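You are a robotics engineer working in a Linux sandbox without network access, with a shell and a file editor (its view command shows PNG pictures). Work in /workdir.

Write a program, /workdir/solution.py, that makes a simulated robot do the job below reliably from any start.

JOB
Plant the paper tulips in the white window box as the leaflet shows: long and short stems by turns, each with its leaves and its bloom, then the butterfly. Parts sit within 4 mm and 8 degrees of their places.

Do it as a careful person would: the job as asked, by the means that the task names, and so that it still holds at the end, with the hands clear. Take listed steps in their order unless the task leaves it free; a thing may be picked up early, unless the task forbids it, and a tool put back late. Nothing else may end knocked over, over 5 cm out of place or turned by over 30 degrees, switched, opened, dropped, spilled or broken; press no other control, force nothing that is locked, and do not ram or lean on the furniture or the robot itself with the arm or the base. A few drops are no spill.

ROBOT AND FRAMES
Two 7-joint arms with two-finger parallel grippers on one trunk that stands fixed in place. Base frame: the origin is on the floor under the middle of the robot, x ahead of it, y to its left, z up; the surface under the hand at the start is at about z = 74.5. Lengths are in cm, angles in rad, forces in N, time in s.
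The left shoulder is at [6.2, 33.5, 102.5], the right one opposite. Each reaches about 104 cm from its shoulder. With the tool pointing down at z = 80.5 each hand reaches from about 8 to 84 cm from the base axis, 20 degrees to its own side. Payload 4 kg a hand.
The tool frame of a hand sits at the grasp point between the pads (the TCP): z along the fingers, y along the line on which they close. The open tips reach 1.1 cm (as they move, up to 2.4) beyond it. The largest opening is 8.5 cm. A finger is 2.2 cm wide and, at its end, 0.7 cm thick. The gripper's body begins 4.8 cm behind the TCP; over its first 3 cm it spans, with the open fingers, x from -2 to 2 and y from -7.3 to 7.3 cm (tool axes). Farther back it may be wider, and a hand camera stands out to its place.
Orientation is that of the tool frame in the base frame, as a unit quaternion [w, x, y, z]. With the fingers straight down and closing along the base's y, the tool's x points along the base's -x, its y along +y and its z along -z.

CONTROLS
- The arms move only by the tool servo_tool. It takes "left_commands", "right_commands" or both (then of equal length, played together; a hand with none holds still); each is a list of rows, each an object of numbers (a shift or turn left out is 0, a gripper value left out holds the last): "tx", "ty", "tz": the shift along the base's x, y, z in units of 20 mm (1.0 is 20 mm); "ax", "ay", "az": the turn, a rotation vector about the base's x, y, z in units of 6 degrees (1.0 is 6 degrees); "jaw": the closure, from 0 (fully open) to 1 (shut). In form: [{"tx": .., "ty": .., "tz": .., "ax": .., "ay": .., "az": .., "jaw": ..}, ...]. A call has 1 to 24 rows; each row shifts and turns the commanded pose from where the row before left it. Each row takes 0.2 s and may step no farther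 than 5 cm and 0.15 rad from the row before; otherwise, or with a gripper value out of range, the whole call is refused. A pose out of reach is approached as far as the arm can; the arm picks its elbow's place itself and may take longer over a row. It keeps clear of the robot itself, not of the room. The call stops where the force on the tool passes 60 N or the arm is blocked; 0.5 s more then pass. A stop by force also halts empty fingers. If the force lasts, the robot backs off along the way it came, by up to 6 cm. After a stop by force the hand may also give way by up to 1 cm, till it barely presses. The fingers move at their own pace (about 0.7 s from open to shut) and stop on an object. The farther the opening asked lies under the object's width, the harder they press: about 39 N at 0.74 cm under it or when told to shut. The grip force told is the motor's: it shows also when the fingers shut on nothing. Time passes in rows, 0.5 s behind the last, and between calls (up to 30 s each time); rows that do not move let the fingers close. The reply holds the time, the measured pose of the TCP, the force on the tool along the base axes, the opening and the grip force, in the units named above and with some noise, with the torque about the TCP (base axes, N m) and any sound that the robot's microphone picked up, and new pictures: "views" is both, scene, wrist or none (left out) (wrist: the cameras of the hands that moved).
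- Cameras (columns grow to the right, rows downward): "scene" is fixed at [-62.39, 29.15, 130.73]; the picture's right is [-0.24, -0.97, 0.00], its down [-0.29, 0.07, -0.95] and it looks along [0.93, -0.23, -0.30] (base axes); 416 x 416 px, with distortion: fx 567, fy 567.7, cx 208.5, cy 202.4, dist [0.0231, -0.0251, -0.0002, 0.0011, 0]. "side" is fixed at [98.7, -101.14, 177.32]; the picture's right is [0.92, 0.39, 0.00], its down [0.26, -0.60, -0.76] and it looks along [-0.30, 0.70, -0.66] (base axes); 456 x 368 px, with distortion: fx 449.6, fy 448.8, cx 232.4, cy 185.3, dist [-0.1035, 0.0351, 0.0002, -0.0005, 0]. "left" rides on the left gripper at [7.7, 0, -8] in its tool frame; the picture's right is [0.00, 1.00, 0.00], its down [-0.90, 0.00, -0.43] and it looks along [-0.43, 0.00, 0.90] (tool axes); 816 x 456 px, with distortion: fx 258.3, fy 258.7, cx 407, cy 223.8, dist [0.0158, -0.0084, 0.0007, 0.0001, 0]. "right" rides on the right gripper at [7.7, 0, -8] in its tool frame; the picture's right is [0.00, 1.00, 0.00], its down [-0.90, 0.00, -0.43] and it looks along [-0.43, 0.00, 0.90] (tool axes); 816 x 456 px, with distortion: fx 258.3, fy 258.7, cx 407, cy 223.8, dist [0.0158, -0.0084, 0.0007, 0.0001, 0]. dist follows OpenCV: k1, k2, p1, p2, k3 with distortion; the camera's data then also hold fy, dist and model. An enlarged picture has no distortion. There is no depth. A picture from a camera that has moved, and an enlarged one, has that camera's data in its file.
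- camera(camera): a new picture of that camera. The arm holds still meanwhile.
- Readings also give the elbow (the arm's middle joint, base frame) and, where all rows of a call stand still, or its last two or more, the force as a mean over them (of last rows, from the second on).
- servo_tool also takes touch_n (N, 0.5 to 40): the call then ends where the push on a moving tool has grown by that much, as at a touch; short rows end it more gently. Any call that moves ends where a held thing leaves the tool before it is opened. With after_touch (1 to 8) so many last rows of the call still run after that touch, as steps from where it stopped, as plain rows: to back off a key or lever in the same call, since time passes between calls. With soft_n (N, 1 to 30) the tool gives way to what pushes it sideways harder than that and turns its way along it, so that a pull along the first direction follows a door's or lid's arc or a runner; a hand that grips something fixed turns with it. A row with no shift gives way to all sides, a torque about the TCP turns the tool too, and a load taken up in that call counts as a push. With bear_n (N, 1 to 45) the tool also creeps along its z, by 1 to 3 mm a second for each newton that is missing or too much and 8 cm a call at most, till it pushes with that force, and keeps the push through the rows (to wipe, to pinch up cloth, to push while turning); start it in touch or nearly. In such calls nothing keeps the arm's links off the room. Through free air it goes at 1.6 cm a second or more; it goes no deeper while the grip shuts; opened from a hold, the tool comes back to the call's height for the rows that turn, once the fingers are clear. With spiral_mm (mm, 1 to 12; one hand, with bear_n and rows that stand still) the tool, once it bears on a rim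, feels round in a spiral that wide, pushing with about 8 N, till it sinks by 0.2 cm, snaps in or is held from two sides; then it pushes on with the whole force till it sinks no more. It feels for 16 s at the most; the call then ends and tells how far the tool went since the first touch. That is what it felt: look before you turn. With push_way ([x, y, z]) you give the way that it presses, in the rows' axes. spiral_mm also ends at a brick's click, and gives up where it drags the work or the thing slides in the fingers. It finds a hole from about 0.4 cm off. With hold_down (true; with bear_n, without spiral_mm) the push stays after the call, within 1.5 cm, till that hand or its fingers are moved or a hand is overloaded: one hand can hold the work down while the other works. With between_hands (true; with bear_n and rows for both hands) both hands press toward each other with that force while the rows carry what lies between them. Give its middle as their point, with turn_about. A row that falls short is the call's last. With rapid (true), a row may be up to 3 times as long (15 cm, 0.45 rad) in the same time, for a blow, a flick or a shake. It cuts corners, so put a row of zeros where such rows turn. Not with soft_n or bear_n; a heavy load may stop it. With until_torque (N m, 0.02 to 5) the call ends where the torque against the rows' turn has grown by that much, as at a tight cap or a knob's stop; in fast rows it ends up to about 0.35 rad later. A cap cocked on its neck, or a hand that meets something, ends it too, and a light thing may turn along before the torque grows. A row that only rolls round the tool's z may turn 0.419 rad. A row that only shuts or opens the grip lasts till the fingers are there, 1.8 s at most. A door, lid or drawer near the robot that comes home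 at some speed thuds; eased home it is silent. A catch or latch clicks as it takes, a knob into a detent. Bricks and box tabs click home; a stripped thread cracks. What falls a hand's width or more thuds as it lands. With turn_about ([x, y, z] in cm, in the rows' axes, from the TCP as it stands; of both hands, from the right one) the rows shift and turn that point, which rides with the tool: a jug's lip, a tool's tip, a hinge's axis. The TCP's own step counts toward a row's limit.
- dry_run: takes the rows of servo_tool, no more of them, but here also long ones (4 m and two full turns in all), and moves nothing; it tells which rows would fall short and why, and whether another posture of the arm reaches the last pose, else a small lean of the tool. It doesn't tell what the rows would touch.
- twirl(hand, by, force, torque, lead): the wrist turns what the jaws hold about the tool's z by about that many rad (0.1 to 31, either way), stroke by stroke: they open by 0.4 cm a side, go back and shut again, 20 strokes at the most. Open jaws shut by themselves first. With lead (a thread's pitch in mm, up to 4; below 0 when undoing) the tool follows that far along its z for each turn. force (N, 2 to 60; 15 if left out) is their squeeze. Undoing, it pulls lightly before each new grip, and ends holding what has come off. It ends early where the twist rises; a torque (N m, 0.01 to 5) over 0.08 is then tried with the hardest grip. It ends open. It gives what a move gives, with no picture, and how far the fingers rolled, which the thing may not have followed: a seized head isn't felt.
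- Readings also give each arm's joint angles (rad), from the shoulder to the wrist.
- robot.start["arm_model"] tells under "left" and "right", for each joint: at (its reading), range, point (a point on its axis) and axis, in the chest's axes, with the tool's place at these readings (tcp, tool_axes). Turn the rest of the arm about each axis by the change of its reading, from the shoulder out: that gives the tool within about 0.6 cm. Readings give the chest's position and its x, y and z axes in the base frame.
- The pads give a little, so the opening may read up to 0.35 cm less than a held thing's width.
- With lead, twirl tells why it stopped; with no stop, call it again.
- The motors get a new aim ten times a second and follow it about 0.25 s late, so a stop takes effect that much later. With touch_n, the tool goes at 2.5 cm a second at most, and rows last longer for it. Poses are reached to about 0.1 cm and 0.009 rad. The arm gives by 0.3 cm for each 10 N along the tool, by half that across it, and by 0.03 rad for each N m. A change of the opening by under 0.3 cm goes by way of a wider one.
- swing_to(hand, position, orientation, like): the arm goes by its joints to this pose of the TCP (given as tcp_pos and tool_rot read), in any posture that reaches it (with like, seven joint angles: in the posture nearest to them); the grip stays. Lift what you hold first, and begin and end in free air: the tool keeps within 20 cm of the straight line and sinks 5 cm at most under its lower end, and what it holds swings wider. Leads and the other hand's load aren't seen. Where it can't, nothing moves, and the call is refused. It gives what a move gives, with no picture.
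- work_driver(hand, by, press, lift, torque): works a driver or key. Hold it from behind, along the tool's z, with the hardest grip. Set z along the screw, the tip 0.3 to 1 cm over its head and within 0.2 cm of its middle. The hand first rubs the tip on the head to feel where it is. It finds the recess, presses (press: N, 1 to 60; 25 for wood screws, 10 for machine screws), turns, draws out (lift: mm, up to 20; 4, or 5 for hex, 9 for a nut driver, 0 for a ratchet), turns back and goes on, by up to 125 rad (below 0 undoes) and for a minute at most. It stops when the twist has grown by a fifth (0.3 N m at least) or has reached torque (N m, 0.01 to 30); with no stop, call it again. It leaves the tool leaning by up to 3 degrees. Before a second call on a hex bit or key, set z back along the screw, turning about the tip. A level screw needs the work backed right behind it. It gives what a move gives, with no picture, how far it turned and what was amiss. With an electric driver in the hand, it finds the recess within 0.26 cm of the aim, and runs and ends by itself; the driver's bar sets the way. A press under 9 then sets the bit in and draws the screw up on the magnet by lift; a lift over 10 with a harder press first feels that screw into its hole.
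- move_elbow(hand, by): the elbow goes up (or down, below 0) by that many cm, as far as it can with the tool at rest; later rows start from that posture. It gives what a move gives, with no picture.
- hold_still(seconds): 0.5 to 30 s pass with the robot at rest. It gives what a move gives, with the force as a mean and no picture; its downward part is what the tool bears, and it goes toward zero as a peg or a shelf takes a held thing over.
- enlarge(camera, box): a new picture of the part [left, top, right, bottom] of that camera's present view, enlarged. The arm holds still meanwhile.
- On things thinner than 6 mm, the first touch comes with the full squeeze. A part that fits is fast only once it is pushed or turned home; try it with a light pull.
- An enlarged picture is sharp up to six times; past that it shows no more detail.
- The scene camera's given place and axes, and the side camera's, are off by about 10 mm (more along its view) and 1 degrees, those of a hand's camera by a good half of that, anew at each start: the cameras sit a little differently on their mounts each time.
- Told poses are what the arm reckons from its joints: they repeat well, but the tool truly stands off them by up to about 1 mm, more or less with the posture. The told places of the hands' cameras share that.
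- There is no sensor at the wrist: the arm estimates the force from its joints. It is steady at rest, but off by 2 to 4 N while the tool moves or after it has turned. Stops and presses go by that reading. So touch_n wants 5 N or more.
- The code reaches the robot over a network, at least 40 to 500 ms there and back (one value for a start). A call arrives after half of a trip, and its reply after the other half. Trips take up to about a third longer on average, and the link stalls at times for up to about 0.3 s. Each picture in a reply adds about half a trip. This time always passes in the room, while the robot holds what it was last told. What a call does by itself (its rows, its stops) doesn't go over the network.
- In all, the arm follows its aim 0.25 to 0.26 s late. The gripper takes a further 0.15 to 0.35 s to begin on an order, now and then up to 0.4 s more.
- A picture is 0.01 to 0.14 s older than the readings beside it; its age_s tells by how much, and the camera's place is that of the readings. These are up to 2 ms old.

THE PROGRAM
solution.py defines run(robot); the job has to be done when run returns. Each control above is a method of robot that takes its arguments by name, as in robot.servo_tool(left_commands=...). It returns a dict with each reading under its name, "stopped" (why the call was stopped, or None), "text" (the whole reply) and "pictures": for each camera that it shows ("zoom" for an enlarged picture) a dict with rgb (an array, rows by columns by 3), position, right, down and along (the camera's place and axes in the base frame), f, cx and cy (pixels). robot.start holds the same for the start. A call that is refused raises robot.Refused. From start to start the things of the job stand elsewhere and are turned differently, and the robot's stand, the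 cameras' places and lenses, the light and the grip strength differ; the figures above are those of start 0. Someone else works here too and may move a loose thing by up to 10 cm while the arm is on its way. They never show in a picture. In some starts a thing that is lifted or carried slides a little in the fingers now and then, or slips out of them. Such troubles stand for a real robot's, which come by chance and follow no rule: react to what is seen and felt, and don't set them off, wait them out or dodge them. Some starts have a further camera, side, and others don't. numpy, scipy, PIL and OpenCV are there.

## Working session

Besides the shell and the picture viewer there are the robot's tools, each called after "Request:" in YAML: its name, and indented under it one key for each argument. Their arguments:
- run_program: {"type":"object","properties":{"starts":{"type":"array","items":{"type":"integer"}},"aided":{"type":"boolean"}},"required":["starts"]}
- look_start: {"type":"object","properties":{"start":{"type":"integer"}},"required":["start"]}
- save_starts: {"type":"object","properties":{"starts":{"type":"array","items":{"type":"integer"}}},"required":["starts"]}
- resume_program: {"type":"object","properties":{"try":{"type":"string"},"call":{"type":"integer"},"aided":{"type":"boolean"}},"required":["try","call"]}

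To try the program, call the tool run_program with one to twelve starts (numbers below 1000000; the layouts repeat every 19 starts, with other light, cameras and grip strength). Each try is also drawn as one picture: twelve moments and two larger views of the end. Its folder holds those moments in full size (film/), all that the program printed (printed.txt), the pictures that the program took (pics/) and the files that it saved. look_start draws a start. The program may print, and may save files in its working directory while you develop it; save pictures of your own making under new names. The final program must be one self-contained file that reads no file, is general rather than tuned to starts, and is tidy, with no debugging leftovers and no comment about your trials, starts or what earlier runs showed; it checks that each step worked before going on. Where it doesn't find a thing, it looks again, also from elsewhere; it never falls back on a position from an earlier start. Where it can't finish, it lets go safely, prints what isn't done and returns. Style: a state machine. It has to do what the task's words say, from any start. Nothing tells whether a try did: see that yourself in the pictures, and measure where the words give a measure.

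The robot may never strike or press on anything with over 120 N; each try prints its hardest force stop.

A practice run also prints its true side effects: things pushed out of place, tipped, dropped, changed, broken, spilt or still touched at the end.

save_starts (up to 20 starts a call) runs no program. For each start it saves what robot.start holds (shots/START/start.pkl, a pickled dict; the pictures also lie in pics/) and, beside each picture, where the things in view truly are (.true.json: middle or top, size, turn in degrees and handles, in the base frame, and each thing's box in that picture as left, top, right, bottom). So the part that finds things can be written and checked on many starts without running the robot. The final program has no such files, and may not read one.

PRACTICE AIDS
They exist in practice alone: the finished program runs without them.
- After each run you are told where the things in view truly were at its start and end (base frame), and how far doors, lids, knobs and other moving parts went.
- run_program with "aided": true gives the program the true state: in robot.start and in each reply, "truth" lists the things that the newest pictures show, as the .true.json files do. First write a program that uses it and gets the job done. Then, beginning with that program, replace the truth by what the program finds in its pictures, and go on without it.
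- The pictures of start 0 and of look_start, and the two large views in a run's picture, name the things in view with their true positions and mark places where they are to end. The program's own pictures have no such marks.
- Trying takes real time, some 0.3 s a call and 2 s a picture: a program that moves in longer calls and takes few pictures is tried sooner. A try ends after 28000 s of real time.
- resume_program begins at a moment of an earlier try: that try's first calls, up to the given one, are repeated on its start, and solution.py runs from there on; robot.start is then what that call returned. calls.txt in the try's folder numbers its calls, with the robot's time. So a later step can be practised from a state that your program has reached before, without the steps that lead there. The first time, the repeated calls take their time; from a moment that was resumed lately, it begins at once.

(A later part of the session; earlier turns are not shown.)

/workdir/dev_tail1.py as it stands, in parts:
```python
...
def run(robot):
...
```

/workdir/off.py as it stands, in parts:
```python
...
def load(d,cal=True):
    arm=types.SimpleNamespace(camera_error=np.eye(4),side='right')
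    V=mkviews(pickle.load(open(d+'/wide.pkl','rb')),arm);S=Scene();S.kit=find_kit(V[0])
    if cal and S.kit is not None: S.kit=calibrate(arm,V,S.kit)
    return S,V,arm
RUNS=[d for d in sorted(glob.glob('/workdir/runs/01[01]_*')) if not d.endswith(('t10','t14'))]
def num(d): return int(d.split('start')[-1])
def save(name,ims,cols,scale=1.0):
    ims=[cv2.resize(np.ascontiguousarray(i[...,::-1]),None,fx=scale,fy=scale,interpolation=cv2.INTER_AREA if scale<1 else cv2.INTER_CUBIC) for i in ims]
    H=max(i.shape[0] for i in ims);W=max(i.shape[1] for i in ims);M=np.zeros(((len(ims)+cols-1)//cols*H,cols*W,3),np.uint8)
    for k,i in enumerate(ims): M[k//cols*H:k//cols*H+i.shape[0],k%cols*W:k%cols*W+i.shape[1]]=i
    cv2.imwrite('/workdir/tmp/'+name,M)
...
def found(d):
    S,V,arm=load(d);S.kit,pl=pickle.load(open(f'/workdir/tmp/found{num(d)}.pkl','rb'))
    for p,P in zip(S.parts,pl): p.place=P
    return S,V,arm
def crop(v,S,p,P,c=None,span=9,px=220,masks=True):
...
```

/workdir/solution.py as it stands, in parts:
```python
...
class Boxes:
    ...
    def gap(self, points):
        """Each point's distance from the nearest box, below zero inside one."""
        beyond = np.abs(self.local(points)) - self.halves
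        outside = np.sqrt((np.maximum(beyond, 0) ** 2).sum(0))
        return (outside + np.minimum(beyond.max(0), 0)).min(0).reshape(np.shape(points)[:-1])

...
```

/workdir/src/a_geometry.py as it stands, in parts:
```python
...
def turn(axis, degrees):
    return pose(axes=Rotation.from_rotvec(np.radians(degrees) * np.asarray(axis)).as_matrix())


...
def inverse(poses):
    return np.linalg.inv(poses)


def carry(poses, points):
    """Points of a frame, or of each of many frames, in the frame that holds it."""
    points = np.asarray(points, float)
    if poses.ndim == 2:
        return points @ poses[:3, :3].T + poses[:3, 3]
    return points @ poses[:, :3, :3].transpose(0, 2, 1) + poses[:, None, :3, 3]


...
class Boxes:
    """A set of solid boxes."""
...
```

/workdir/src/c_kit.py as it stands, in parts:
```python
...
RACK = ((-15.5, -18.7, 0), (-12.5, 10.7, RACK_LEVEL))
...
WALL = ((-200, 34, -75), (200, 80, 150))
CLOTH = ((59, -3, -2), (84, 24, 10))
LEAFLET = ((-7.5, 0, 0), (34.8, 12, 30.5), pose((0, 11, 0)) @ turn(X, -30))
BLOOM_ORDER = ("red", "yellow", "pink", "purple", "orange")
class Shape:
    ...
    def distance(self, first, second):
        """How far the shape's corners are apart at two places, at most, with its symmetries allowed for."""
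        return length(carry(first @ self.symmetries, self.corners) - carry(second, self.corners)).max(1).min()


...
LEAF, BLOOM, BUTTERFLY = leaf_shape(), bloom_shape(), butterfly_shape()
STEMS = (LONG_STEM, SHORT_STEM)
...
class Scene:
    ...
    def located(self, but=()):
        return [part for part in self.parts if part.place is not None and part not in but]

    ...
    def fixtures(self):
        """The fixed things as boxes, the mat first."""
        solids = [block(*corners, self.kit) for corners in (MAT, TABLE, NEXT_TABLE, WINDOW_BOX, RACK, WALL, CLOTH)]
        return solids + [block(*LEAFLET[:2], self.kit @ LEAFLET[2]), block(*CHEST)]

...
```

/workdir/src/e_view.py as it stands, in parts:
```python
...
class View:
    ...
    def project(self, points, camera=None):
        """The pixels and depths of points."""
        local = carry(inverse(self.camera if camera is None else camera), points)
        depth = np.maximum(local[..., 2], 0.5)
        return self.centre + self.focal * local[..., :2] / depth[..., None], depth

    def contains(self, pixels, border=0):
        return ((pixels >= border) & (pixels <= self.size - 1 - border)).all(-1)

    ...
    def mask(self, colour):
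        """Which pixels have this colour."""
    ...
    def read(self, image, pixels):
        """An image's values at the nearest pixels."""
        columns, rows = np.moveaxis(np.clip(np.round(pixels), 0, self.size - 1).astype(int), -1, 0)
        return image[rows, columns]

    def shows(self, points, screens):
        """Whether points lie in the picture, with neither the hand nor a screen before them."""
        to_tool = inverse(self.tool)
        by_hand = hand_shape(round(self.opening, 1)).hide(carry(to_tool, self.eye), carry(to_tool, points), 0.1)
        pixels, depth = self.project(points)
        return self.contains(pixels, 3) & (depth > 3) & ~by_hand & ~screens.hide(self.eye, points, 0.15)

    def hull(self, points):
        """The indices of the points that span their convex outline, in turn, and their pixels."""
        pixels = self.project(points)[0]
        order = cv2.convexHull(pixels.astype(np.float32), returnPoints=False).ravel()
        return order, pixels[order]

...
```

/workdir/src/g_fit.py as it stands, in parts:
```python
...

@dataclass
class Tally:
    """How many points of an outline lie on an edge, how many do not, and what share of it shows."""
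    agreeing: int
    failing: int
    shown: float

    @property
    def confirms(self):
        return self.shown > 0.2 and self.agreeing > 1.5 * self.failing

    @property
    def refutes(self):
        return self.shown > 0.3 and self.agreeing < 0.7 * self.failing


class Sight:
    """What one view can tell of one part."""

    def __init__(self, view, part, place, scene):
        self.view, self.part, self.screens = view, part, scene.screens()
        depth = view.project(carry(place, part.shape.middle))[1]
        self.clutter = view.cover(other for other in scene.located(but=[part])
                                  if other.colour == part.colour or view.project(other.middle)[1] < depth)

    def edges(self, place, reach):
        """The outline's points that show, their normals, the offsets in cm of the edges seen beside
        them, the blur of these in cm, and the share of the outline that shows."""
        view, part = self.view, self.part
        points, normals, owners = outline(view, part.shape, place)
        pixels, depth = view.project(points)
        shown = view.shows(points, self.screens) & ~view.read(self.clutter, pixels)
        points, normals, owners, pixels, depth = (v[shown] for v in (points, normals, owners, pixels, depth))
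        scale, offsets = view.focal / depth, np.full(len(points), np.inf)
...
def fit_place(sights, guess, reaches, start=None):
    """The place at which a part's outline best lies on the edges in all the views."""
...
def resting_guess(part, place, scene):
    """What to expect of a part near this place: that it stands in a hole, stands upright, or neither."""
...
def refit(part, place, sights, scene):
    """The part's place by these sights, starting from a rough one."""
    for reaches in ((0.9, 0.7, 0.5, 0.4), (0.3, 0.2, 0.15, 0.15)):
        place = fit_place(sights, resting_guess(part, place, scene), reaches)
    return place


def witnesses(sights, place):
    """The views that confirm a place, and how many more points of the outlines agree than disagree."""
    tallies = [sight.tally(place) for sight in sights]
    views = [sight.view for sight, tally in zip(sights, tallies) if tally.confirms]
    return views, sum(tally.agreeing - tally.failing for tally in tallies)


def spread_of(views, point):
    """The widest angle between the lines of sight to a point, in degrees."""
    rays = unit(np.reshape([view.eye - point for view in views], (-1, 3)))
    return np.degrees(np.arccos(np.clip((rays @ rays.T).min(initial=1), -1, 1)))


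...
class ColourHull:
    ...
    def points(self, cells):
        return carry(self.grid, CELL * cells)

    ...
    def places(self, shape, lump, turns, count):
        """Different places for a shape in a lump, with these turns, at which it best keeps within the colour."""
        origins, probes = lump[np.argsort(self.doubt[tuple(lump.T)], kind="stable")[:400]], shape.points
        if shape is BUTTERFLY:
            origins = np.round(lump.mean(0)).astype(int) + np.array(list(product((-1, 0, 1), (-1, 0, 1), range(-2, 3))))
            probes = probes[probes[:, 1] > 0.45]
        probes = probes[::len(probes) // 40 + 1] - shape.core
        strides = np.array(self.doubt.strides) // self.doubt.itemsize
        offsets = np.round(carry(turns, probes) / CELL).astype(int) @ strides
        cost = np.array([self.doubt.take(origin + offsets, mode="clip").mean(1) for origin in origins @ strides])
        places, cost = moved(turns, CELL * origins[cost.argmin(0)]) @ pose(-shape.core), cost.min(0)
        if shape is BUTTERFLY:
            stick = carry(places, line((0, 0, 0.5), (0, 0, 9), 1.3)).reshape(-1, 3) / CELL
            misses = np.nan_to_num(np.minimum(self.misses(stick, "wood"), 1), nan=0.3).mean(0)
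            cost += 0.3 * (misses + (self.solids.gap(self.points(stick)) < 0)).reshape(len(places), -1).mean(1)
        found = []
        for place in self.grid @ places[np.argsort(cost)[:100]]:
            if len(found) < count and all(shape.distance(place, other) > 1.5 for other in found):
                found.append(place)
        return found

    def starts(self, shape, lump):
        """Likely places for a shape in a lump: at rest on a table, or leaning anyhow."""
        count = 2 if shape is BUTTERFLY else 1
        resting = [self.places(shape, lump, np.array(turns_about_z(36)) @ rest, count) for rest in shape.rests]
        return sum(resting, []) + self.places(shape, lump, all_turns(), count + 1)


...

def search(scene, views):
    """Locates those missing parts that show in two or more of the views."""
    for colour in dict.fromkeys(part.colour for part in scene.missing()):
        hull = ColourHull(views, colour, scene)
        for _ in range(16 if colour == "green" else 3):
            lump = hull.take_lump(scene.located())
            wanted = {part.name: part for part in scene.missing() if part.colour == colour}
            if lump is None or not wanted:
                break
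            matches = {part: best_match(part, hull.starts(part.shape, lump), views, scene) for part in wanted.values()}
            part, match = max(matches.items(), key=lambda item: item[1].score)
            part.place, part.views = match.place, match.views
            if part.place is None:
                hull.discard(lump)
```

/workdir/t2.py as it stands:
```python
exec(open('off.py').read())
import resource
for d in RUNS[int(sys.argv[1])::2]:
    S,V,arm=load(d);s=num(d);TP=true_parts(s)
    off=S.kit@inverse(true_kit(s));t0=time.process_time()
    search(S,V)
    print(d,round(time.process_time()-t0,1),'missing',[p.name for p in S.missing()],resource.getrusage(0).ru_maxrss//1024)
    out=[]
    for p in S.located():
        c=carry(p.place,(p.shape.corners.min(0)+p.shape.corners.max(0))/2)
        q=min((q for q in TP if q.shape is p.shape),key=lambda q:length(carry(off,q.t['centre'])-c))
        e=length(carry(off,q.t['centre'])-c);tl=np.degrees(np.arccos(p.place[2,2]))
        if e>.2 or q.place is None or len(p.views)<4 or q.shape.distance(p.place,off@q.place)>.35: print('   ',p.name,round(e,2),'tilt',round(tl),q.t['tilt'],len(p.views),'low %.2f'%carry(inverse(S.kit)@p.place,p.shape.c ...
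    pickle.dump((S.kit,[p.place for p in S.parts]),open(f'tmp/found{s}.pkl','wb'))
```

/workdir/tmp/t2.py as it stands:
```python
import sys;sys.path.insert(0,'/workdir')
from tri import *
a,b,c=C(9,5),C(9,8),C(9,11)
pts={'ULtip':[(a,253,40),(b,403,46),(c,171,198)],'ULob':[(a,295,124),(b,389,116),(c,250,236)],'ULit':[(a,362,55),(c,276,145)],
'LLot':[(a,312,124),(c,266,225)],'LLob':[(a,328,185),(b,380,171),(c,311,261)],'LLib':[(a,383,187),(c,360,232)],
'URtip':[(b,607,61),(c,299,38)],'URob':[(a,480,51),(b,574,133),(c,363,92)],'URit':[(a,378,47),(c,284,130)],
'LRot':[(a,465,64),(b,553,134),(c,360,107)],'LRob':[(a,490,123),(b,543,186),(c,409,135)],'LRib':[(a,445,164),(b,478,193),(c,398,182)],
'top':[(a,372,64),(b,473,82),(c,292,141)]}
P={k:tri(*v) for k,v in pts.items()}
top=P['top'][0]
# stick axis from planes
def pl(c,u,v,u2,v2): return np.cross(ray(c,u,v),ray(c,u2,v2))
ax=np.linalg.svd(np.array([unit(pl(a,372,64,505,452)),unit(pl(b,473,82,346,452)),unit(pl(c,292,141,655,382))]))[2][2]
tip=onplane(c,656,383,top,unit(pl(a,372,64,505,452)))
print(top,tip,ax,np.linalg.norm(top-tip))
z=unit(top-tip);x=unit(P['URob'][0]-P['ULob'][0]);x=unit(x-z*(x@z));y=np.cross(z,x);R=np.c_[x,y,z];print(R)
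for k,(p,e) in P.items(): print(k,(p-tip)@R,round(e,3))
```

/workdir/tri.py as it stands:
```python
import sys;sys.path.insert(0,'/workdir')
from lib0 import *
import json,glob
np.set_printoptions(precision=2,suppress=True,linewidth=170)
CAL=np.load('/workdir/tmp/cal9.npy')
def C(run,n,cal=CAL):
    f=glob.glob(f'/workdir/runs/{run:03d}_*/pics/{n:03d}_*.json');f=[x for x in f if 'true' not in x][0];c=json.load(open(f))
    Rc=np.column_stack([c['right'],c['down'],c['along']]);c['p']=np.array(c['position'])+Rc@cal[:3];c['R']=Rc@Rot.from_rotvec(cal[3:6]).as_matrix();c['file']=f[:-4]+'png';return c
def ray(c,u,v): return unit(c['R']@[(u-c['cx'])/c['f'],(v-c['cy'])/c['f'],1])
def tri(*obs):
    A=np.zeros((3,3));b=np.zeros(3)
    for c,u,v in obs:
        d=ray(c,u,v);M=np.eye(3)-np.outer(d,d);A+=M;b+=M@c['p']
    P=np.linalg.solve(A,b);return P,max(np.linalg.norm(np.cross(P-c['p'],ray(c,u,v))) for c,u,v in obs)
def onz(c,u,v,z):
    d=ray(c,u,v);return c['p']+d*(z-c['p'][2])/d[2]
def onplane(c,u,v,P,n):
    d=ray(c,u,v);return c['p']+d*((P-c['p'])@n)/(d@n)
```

View /workdir/tmp/a.png

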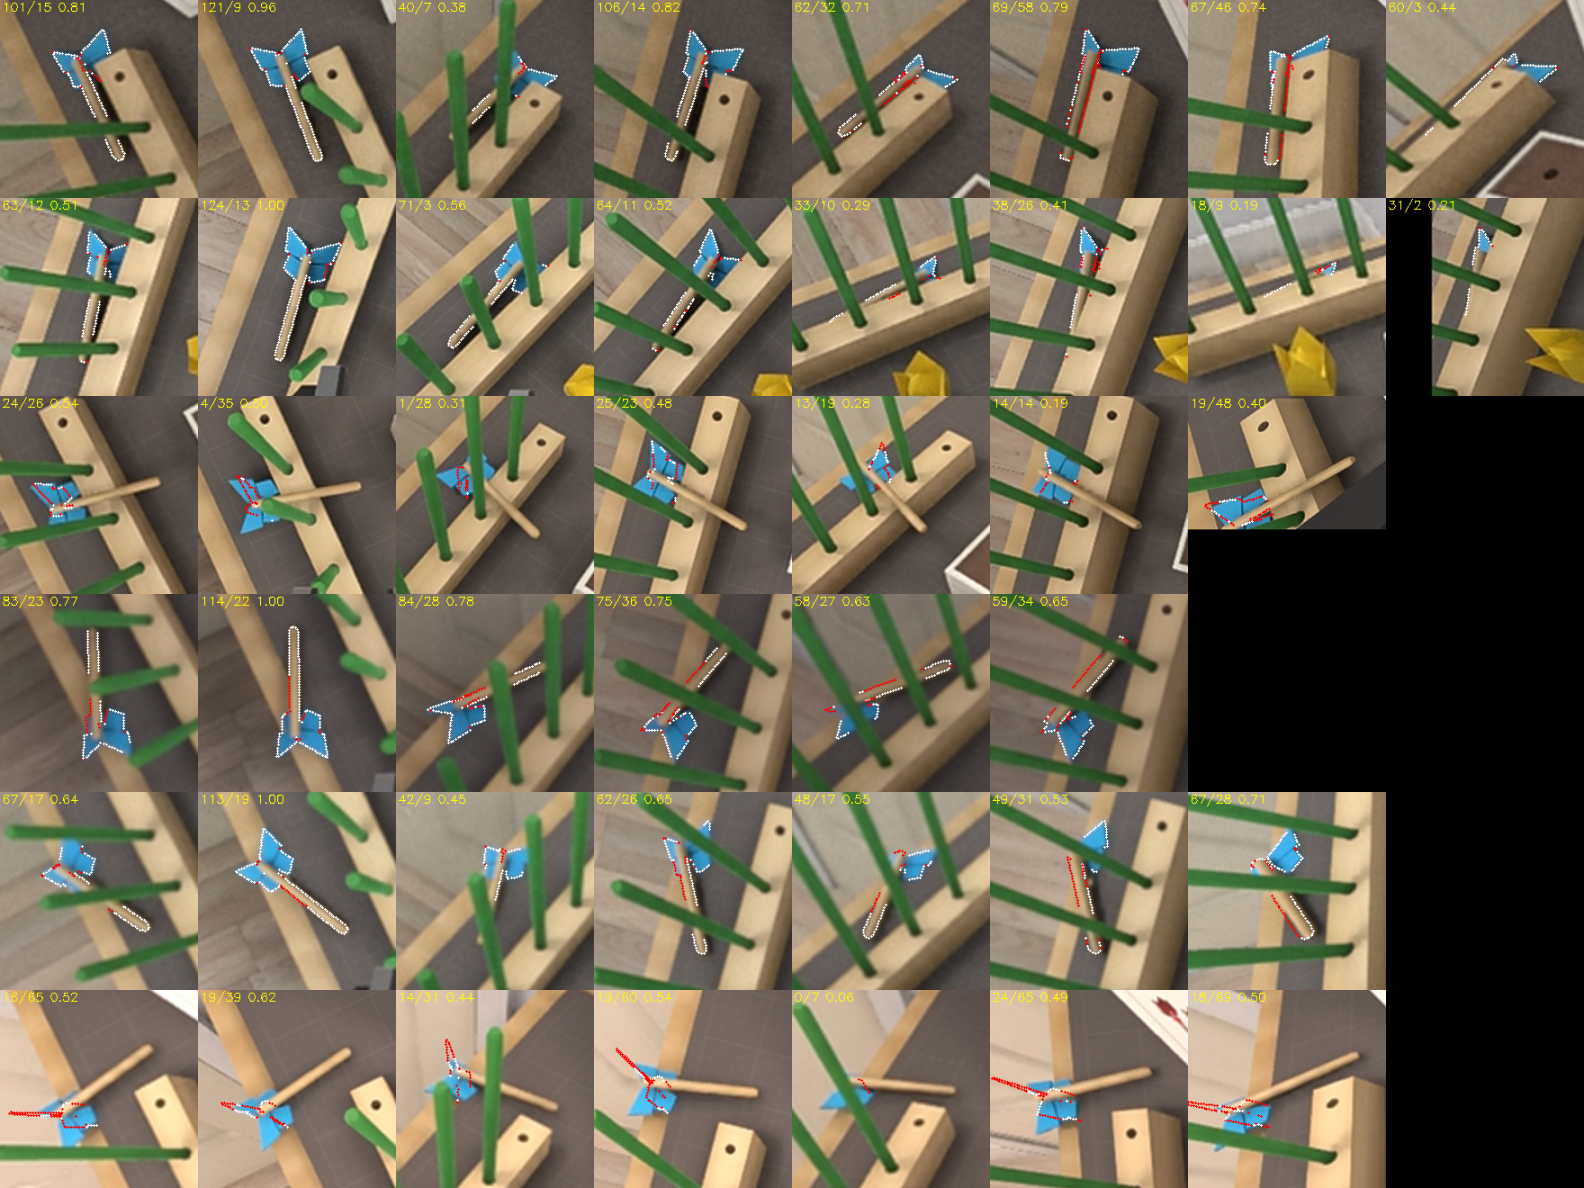

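```bash
cd /workdir && python - <<'E'
s=open('src/g_fit.py').read()
s=s.replace("all(shape.distance(place, other) > 1.5 for other in found)","all(shape.distance(place, other) > 0.5 * shape.radius for other in found)")
s=s.replace("count = 2 if shape is BUTTERFLY else 1","count = 9 if shape is BUTTERFLY else 1 if shape in STEMS else 2")
s=s.replace("np.argsort(cost)[:100]","np.argsort(cost)[:200]")
i=s.index('@dataclass\nclass Match')
j=s.index('def search(')
s=s[:i]+'''@dataclass
class Match:
    score: float = 0
    place: np.ndarray = None
    views: list = field(default_factory=list)


def match_from(part, start, views, scene):
    sights = [Sight(view, part, start, scene) for view in views]
    place = refit(part, start, sights, scene)
    confirming, score = witnesses(sights, place)
    return Match(score, place, confirming)


def best_match(part, starts, points, views, scene):
    """The best fit, from these starts near some points, that views from different sides confirm."""
    def evidence(view):
        pixels, depth = view.project(points)
        return (view.read(view.mask(part.colour), pixels) & view.contains(pixels)).sum() * (view.focal / depth.mean()) ** 0.3

    plainest = sorted(views, key=evidence)[-3:]
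    sights = [Sight(view, part, starts[0], scene) for view in plainest]
    places = [fit_place(sights, resting_guess(part, start, scene), (1.2, 0.9, 0.7, 0.5, 0.3)) for start in starts]
    places.sort(key=lambda place: -witnesses(sights, place)[1])
    best = max((match_from(part, place, views, scene) for place in places[:3]), key=lambda match: match.score)
    if part.shape not in STEMS:
        spun = [match_from(part, best.place @ turn(Z, angle), views, scene) for angle in (-35, 35)]
        best = max(best, *spun, key=lambda match: match.score)
    confirmed = best.score > 0 and spread_of(best.views, points.mean(0)) > 12
    return best if confirmed else Match()


'''+s[j:]
s=s.replace("best_match(part, hull.starts(part.shape, lump), views, scene) for part in wanted.values()}","best_match(part, hull.starts(part.shape, lump), hull.points(lump), views, scene)\n                       for part in wanted.values()}")
open('src/g_fit.py','w').write(s)
E
export OMP_NUM_THREADS=1; python t2.py 0 > tmp/o0 & python t2.py 1 > tmp/o1; wait; cat tmp/o0 tmp/o1
cat > t4.py <<'E'
exec(open('off.py').read())
import cProfile,pstats
S,V,arm=load(RUNS[2]);cProfile.run('search(S,V)','tmp/prof');pstats.Stats('tmp/prof').sort_stats('cumtime').print_stats(16)
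E
python t4.py | tail -22 | cut -c1-130
```

```text
/workdir/runs/010_start0 32.9 missing [] 179
    yellow bloom 34.86 tilt 82 0 4 low -3.50
    butterfly 0.09 tilt 84 85 6 low 0.02
/workdir/runs/011_start1 32.6 missing [] 211
    butterfly 0.12 tilt 83 85 8 low -0.23
/workdir/runs/011_start16 28.6 missing [] 215
    butterfly 0.45 tilt 88 86 5 low -0.19
/workdir/runs/011_start2 35.7 missing [] 215
    butterfly 0.15 tilt 87 86 7 low -0.20
/workdir/runs/011_start8 36.1 missing [] 215
    leaf pair 0.11 tilt 107 107 8 low -2.31
    red bloom 0.2 tilt 0 0 6 low 0.19
    yellow bloom 0.23 tilt 0 0 4 low 0.21
    pink bloom 0.34 tilt 0 0 7 low 0.32
    purple bloom 0.24 tilt 0 0 5 low 0.19
    butterfly 0.31 tilt 80 79 4 low -0.31
/workdir/runs/010_start3 44.5 missing ['leaf pair'] 176
    butterfly 0.11 tilt 84 85 6 low -0.08
/workdir/runs/011_start13 26.0 missing [] 211
    long stem 0.04 tilt 4 3 7 low -0.03
    long stem 0.05 tilt 3 3 6 low -0.00
    leaf pair 0.1 tilt 108 108 7 low -2.47
    yellow bloom 36.09 tilt 87 0 2 low -1.82
    butterfly 0.17 tilt 90 90 7 low 1.59
/workdir/runs/011_start17 29.8 missing [] 211
    butterfly 0.22 tilt 89 88 7 low -0.97
/workdir/runs/011_start7 32.2 missing [] 211
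    pink bloom 0.25 tilt 0 0 8 low 0.19
    butterfly 0.35 tilt 90 88 6 low -0.87
/workdir/runs/011_start9 33.6 missing [] 211
    leaf pair 0.13 tilt 106 106 7 low -2.48
    butterfly 0.08 tilt 88 88 6 low -0.87
   Ordered by: cumulative time
   List reduced from 281 to 16 due to restriction <16>

   ncalls  tottime  percall  cumtime  percall filename:lineno(function)
        1    0.000    0.000   43.926   43.926 {built-in method builtins.exec}
        1    0.000    0.000   43.926   43.926 <string>:1(<module>)
        1    0.003    0.003   43.926   43.926 <string>:1142(search)
       31    0.006    0.000   33.706    1.087 <string>:1124(best_match)
      449    0.109    0.000   27.643    0.062 <string>:962(fit_place)
    13347    0.583    0.000   26.663    0.002 <string>:922(edges)
    13660    0.030    0.000   26.426    0.002 <string>:971(<genexpr>)
    11649    0.483    0.000   26.396    0.002 <string>:942(equations)
      117    0.006    0.000   23.525    0.201 <string>:1117(match_from)
      117    0.002    0.000   19.321    0.165 <string>:992(refit)
15445/7168    0.011    0.000   17.279    0.002 {built-in method builtins.max}
      124    0.010    0.000   17.273    0.139 <string>:1134(<genexpr>)
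    13347    3.473    0.000   15.507    0.001 <string>:874(outline)
    14166    0.252    0.000    7.040    0.000 <string>:710(shows)
       19    0.107    0.006    6.376    0.336 <string>:1046(misses)
        7    0.016    0.002    6.169    0.881 <string>:1030(__init__)
```

```bash
cd /workdir && cat > t3.py <<'E'
exec(open('off.py').read())
ims=[]
for s in (0,3,13,8,9,2):
    d=[d for d in RUNS if num(d)==s][0];S,V,arm=found(d)
    # top-down orthophoto at the next table's level from the view most above the cloth, plus carved height map
    g=np.mgrid[48:92:.5,-16:28:.5,-2.5:14:.5].transpose(1,2,3,0);P=carry(S.kit,g.reshape(-1,3));vo=np.zeros(len(P));ag=vo.copy();sc=Boxes(S.fixtures()[-2:])
    for v in V:
        hsv=cv2.cvtColor(cv2.GaussianBlur(v.rgb.astype(np.float32)/255,(0,0),1),cv2.COLOR_RGB2HSV)
        m=ndimage.binary_closing((hsv[...,0]>25)&(hsv[...,0]<60)&(hsv[...,1]>.58),np.ones((5,5)))
        px,_=v.project(P);k=np.concatenate([v.shows(q,sc) for q in np.array_split(P,30)])&~v.read(v.mask('green'),px);i=v.read(m,px);vo+=k&i;ag+=k&~i
    occ=((vo>=2)&(ag==0)).reshape(g.shape[:3]);h=(occ*(g[...,2]+3)).max(2)
    im=cv2.applyColorMap(np.clip(h*15,0,255).astype(np.uint8),cv2.COLORMAP_JET)[...,::-1].transpose(1,0,2)[::-1];im=cv2.resize(im,None,fx=4,fy=4,interpolation=0)
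    f=lambda q:(int((q[0]-48)*8),int((28-q[1])*8))
    cv2.rectangle(im,f(CLOTH[0]),f(CLOTH[1]),(255,255,255),1)
    for p in S.located():
        for q in carry(inverse(S.kit)@p.place,p.shape.points): cv2.circle(im,f(q),1,(0,255,0) if p.colour=='green' else (255,0,255),-1)
    ims.append(im)
    print(s,[ (z,g[occ&(g[...,2]>=z)][:,:2].min(0),g[occ&(g[...,2]>=z)][:,:2].max(0)) for z in (-2.5,0,3,6) if (occ&(g[...,2]>=z)).any()])
    if s in(0,13):
        p=S.parts[11];L=[crop(v,S,p,p.place,masks=False,px=352) for v in p.views or V];L=[x for x in L if x is not None];ims.append(L[-1])
save('a.png',ims,4,1)
E
python t3.py
```

```text
0 [(-2.5, array([53.5, -5.5]), array([79.5, 16. ])), (0, array([53.5, -5.5]), array([78., 15.])), (3, array([53.5, -5. ]), array([75. , 13.5])), (6, array([53.5, -5. ]), array([71.5, 12. ]))]
3 [(-2.5, array([56., -5.]), array([78.5, 15.5])), (0, array([56., -5.]), array([77., 14.])), (3, array([56. , -4.5]), array([75., 13.])), (6, array([56., -4.]), array([71.5, 12. ]))]
13 [(-2.5, array([50., -5.]), array([82.5, 16. ])), (0, array([50., -5.]), array([79.5, 14.5])), (3, array([50. , -4.5]), array([76. , 13.5])), (6, array([50., -4.]), array([71.5, 12. ]))]
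8 [(-2.5, array([50.5, -5. ]), array([82. , 15.5])), (0, array([50.5, -5. ]), array([79. , 14.5])), (3, array([50.5, -4.5]), array([75.5, 13. ])), (6, array([50.5, -4. ]), array([70.5, 11.5]))]
9 [(-2.5, array([48., -5.]), array([81., 16.])), (0, array([48., -5.]), array([78.5, 14.5])), (3, array([48., -4.]), array([73.5, 13. ])), (6, array([48., -4.]), array([70.5, 11.5]))]
2 [(-2.5, array([48.5, -5. ]), array([81.5, 16.5])), (0, array([48.5, -5. ]), array([79., 15.])), (3, array([48.5, -5. ]), array([75.5, 13.5])), (6, array([48.5, -5. ]), array([71.5, 12. ]))]
```

View /workdir/tmp/a.png

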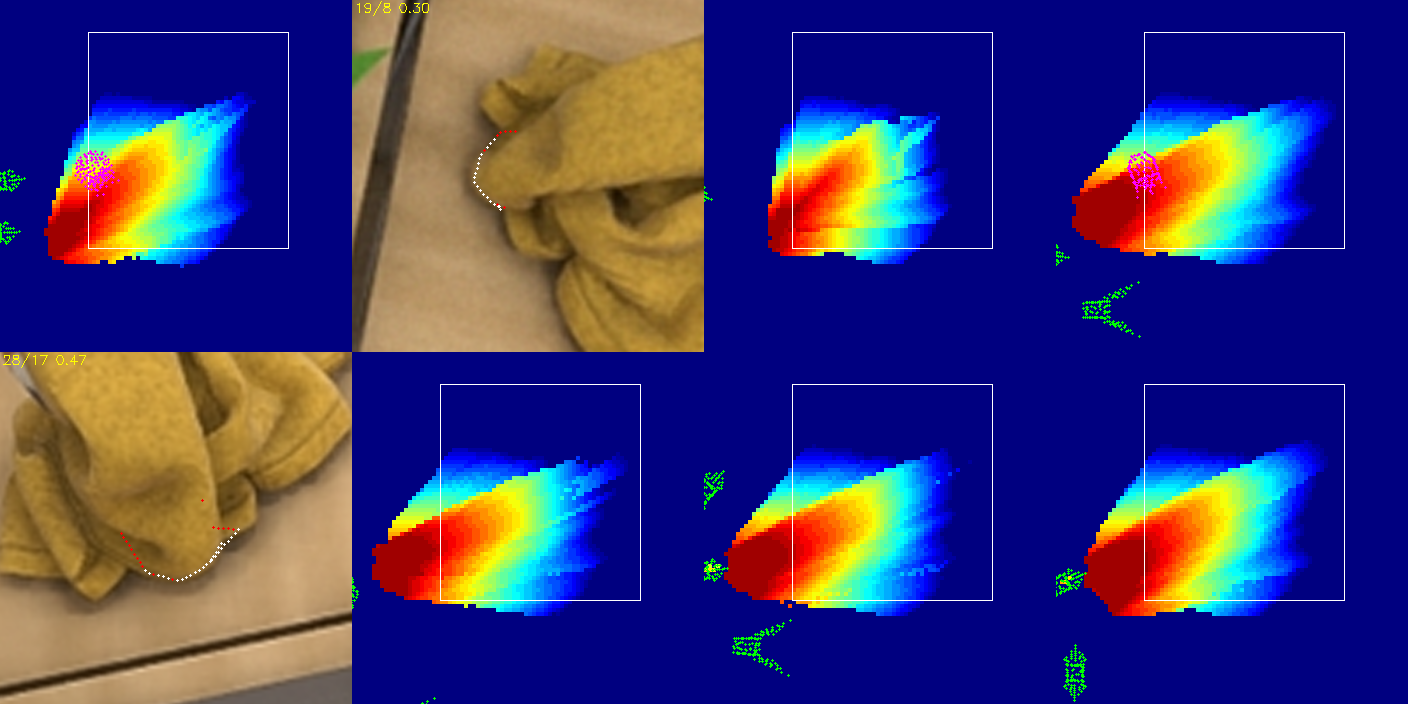

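```bash
cd /workdir && python - <<'E'
s=open('src/c_kit.py').read()
s=s.replace("CLOTH = ((59, -3, -2), (84, 24, 10))\n","CLOTH = (((57.3, 1.5, -3), (80, 16, 7)), ((60, -5, -3), (80, 1.5, 5)))\n")
s=s.replace("WINDOW_BOX, RACK, WALL, CLOTH)]","WINDOW_BOX, RACK, WALL, *CLOTH)]")
open('src/c_kit.py','w').write(s)
s=open('src/g_fit.py').read()
s=s.replace('''    confirmed = best.score > 0 and spread_of(best.views, points.mean(0)) > 12
    return best if confirmed else Match()''','''    in_the_open = Boxes(scene.fixtures()).gap(carry(best.place, part.shape.middle)) > 0
    return best if in_the_open and best.score > 40 and spread_of(best.views, points.mean(0)) > 12 else Match()''')
open('src/g_fit.py','w').write(s)
E
sed -n '/^def run/,$p' runs/007_start9/solution.py | cut -c1-200 | head -70; cut -c1-200 runs/007_start9/printed.txt | head -70
```

```text
def run(robot):
    A=Arm(robot,'right');B=Arm(robot,'left');B.go([35,45,110])
    H=np.array([60.707,-5.176,79.9])
    S=np.array([46.14,0.18,88.4]);R=G(20,15)
    sw(A,S+Z*12,R);A.go(jaw=J(3));A.go(S);info(A);A.go(jaw=1);info(A,'closed');off=A.p-S
    A.go(A.p+Z*8);info(A,'lift');zoom(robot,A,A.p-Z*5,260,'held')
    A.go(H+Z*14.5+off);A.go(H+Z*13.5+off,R);zoom(robot,A,H,140,'held')
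    for k in range(12):
        A.go(H+Z*(13-.4*k)+off,R,step=.4);info(A,f'depth {.4*k:.1f}')
        if A.rep['right_wrist_force'][2]>25:break
    A.go(jaw=J(3));A.go(A.p+Z*10);truth(robot,'long',H)
    # leaf
    L=np.array([74.5,-44.5,75.4])
    for t in (30,45,60):
        R=G(51,t);P=L+Z*2.0-R[:,2]*.9
        if t==30: sw(A,P+Z*20,R)
        A.go(P+Z*10,R,jaw=J(5));A.go(P,step=2);info(A,f'leaf {t}');A.go(jaw=J(2.3));A.go(jaw=J(1.5));A.go();info(A,'closed');zoom(robot,A,L+Z*3,260,'leaf')
        robot.enlarge(camera='side',box=[300,130,380,200])
        if t<60: A.go(jaw=J(5));A.go(P+Z*10);truth(robot,'leaf',L)
    off=A.p-L
    A.go(A.p+Z*22);R=G(45,60);off=Rot.from_euler('z',-6,degrees=True).apply(off)
    A.go([62,-12,98],R);A.go(H+Z*14+off,R);info(A);print(A.rep['right_joint angles']);zoom(robot,A,H+Z*13,200,'thread')
    for k in range(8):
        A.go(H+Z*(13-.6*k)+off,R,step=.4);info(A,f'leaf z {13-.6*k:.1f}')
        if A.rep['right_wrist_force'][2]>25:break
    A.go(jaw=J(4));info(A);A.go(A.p-R[:,2]*6);truth(robot,'leaf',H)
    # bloom
    P=np.array([64.9,-26.7,75.4]);R=G(32,25)
    A.go(A.p+Z*5);sw(A,P+Z*25,R);A.go(jaw=J(6));A.go(P+Z*2.5-R[:,2]*.8);A.go(jaw=J(3.8));A.go(jaw=J(2.8));A.go();info(A,'bloom');zoom(robot,A,P+Z*2.5,260,'bloom')
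    off=Rot.from_euler('z',13,degrees=True).apply(A.p-P);R=G(45,25)
    A.go(A.p+Z*22);A.go(H+Z*15+off,R);zoom(robot,A,H+Z*13,260,'bloom')
    for k in range(14):
        A.go(H+Z*(13-.3*k)+off,R,step=.4);info(A,f'bloom z {13-.3*k:.1f}')
        if A.rep['right_wrist_force'][2]>25:break
    A.go(jaw=J(6));A.go(A.p+Z*8);truth(robot,'orange',H)
    pickle.dump(LOG,open('log.pkl','wb'))
want [ 0.61  0.38 -0.2   1.57  0.22  0.97 -0.54]
swing None 9.4 [ 0.    0.   -0.04] [0.59, 0.386, -0.229, 1.562, 0.239, 0.976, -0.553] [19.38, -24.69, 141.5]
 12.7 [46.14  0.18 88.49] F [-0.7, 1.5, -4.1] w 3.04 0.1 None []
closed 14.3 [46.07  0.18 88.44] F [-0.7, 2.4, -5.5] w 0.99 40.5 None []
lift 15.6 [46.13  0.22 96.52] F [-1.8, 2.7, -4.4] w 0.99 40.5 None []
depth 0.0 20.6 [60.72 -5.13 92.96] F [-1.4, 2.9, -3.8] w 0.99 41.0 None []
depth 0.4 21.8 [60.59 -5.17 92.58] F [-0.4, 3.5, -5.7] w 0.99 41.0 None []
depth 0.8 23.0 [60.64 -5.09 92.12] F [-0.4, 3.4, -4.6] w 0.99 40.5 None []
depth 1.2 24.1 [60.7  -5.24 91.78] F [0.1, 4.9, -3.7] w 0.99 41.3 None []
depth 1.6 25.3 [60.64 -5.18 91.34] F [0.8, 3.5, -3.4] w 0.99 40.7 None []
depth 2.0 26.6 [60.56 -5.18 90.86] F [1.0, 2.5, -4.2] w 0.99 40.8 None []
depth 2.4 27.6 [60.62 -5.23 90.56] F [-0.8, 2.3, -5.5] w 0.99 41.0 None []
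depth 2.8 28.8 [60.64 -5.16 90.15] F [-1.3, 2.9, -4.4] w 0.99 40.3 None []
depth 3.2 30.0 [60.65 -5.15 89.74] F [-2.0, 2.8, -4.0] w 0.99 40.6 None []
depth 3.6 31.3 [60.62 -5.14 89.44] F [-2.4, 1.8, -2.2] w 0.99 41.4 None []
depth 4.0 32.5 [60.65 -5.16 89.44] F [-4.0, 1.7, 5.7] w 0.99 40.5 None []
depth 4.4 33.9 [60.75 -5.11 89.42] F [-7.0, 0.6, 16.9] w 0.99 40.8 None []
   TRUTH long paper stem [60.6, -5.1, 84.4] -44.0 0 [76.4, 92.4]
want [-0.43  0.87 -0.11  0.85 -0.43  1.28  1.35]
swing None 44.4 [ 0.   -0.01 -0.01] [-0.44, 0.874, -0.136, 0.85, -0.407, 1.271, 1.339] [34.91, -47.19, 129.58]
leaf 30 48.0 [ 74.26 -44.86  78.58] F [-4.4, 0.5, 1.2] w 5.05 0.0 None []
closed 52.1 [ 74.27 -44.84  78.51] F [-1.9, 0.1, 0.9] w 2.45 32.2 None []
   TRUTH paper leaf pair [74.6, -44.5, 78.9] 140.0 0 [75.4, 82.4]
leaf 45 60.8 [ 74.15 -45.09  78.23] F [-2.5, -1.7, 0.4] w 4.99 0.0 None []
closed 65.5 [ 74.18 -44.95  78.18] F [-1.1, 0.3, -1.6] w 2.45 36.6 None []
   TRUTH paper leaf pair [74.8, -44.4, 78.9] 139.0 0 [75.4, 82.4]
leaf 60 73.8 [ 74.01 -45.28  77.99] F [-4.0, -2.7, 0.3] w 4.99 0.2 None []
closed 77.7 [ 73.97 -45.19  77.78] F [-1.4, -2.0, -2.9] w 2.33 27.7 None []
 85.4 [60.06 -5.76 96.31] F [-2.1, -0.3, -3.8] w 2.33 27.0 None []
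[-0.579, 1.216, -1.531, 2.086, -0.874, -0.707, 1.897]
leaf z 13.0 87.4 [60.08 -5.89 95.22] F [-2.1, -1.2, -3.5] w 2.33 26.9 None []
leaf z 12.4 88.6 [60.12 -5.79 94.79] F [-2.3, -1.1, -1.7] w 2.33 27.1 None []
leaf z 11.8 89.8 [60.06 -5.82 94.35] F [-2.9, -2.6, 2.9] w 2.23 23.8 None []
leaf z 11.2 91.8 [60.1  -5.82 93.75] F [-3.3, -2.4, 7.3] w 2.01 20.3 None []
leaf z 10.6 93.2 [60.12 -5.73 93.41] F [-4.3, -2.9, 14.9] w 1.95 18.2 None []
leaf z 10.0 94.6 [60.2  -5.88 92.36] F [-3.5, -3.3, 16.6] w 1.95 18.0 None []
leaf z 9.4 95.8 [60.01 -5.87 91.03] F [-5.1, -3.7, 6.1] w 1.83 13.1 None []
leaf z 8.8 96.8 [60.12 -5.79 91.01] F [-3.9, -2.8, 5.5] w 1.83 12.5 None []
 99.4 [60.07 -5.8  91.05] F [-1.9, 0.0, -2.6] w 4.03 0.1 None ['heard: thud']
   TRUTH paper leaf pair [60.7, -5.0, 83.4] 132.0 0 [79.9, 86.9]
want [-0.13  0.46 -0.17  1.49 -0.2   0.82  0.65]
swing None 108.0 [0.   0.03 0.06] [-0.134, 0.471, -0.18, 1.485, -0.192, 0.827, 0.654] [24.68, -36.11, 140.01]
bloom 115.7 [ 64.58 -26.91  78.62] F [-1.3, 1.3, -3.3] w 3.63 31.2 None []
bloom z 13.0 123.0 [60.46 -5.54 96.06] F [-1.4, 1.4, -4.9] w 3.63 31.6 None []
bloom z 12.7 124.0 [60.43 -5.41 95.93] F [-1.4, 1.7, -3.5] w 3.63 31.7 None []
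bloom z 12.4 125.3 [60.53 -5.51 95.48] F [-1.0, 1.6, -3.3] w 3.63 31.4 None []
bloom z 12.1 126.4 [60.35 -5.42 95.24] F [-1.1, 1.0, -2.5] w 3.63 32.0 None []
bloom z 11.8 127.4 [60.42 -5.42 94.89] F [-2.3, 1.6, -3.2] w 3.63 31.1 None []
bloom z 11.5 128.4 [60.48 -5.5  94.57] F [-0.9, 1.6, -3.6] w 3.63 31.5 None []
bloom z 11.2 129.4 [60.46 -5.4  94.41] F [-1.0, 1.3, -5.2] w 3.63 31.2 None []
bloom z 10.9 130.6 [60.38 -5.45 93.93] F [-2.6, 1.4, -3.3] w 3.63 31.2 None []
bloom z 10.6 131.6 [60.52 -5.49 93.77] F [-1.8, 2.5, -3.6] w 3.63 31.4 None []
bloom z 10.3 132.7 [60.42 -5.44 93.58] F [-1.2, 2.6, -1.2] w 3.63 31.1 None []
bloom z 10.0 133.9 [60.51 -5.35 93.59] F [-2.2, 0.3, 4.1] w 3.63 31.5 None []
bloom z 9.7 135.2 [60.66 -5.38 93.54] F [-0.6, 1.3, 13.4] w 3.63 31.9 None []
bloom z 9.4 136.8 [60.76 -5.33 93.49] F [-1.5, 1.3, 24.2] w 3.63 31.7 None []
bloom z 9.1 138.6 [60.35 -5.43 92.1 ] F [-0.4, 0.7, 21.0] w 3.47 27.3 None []
   TRUTH orange paper tulip [60.7, -5.0, 92.9] 135.0 0 [90.4, 95.4]
```

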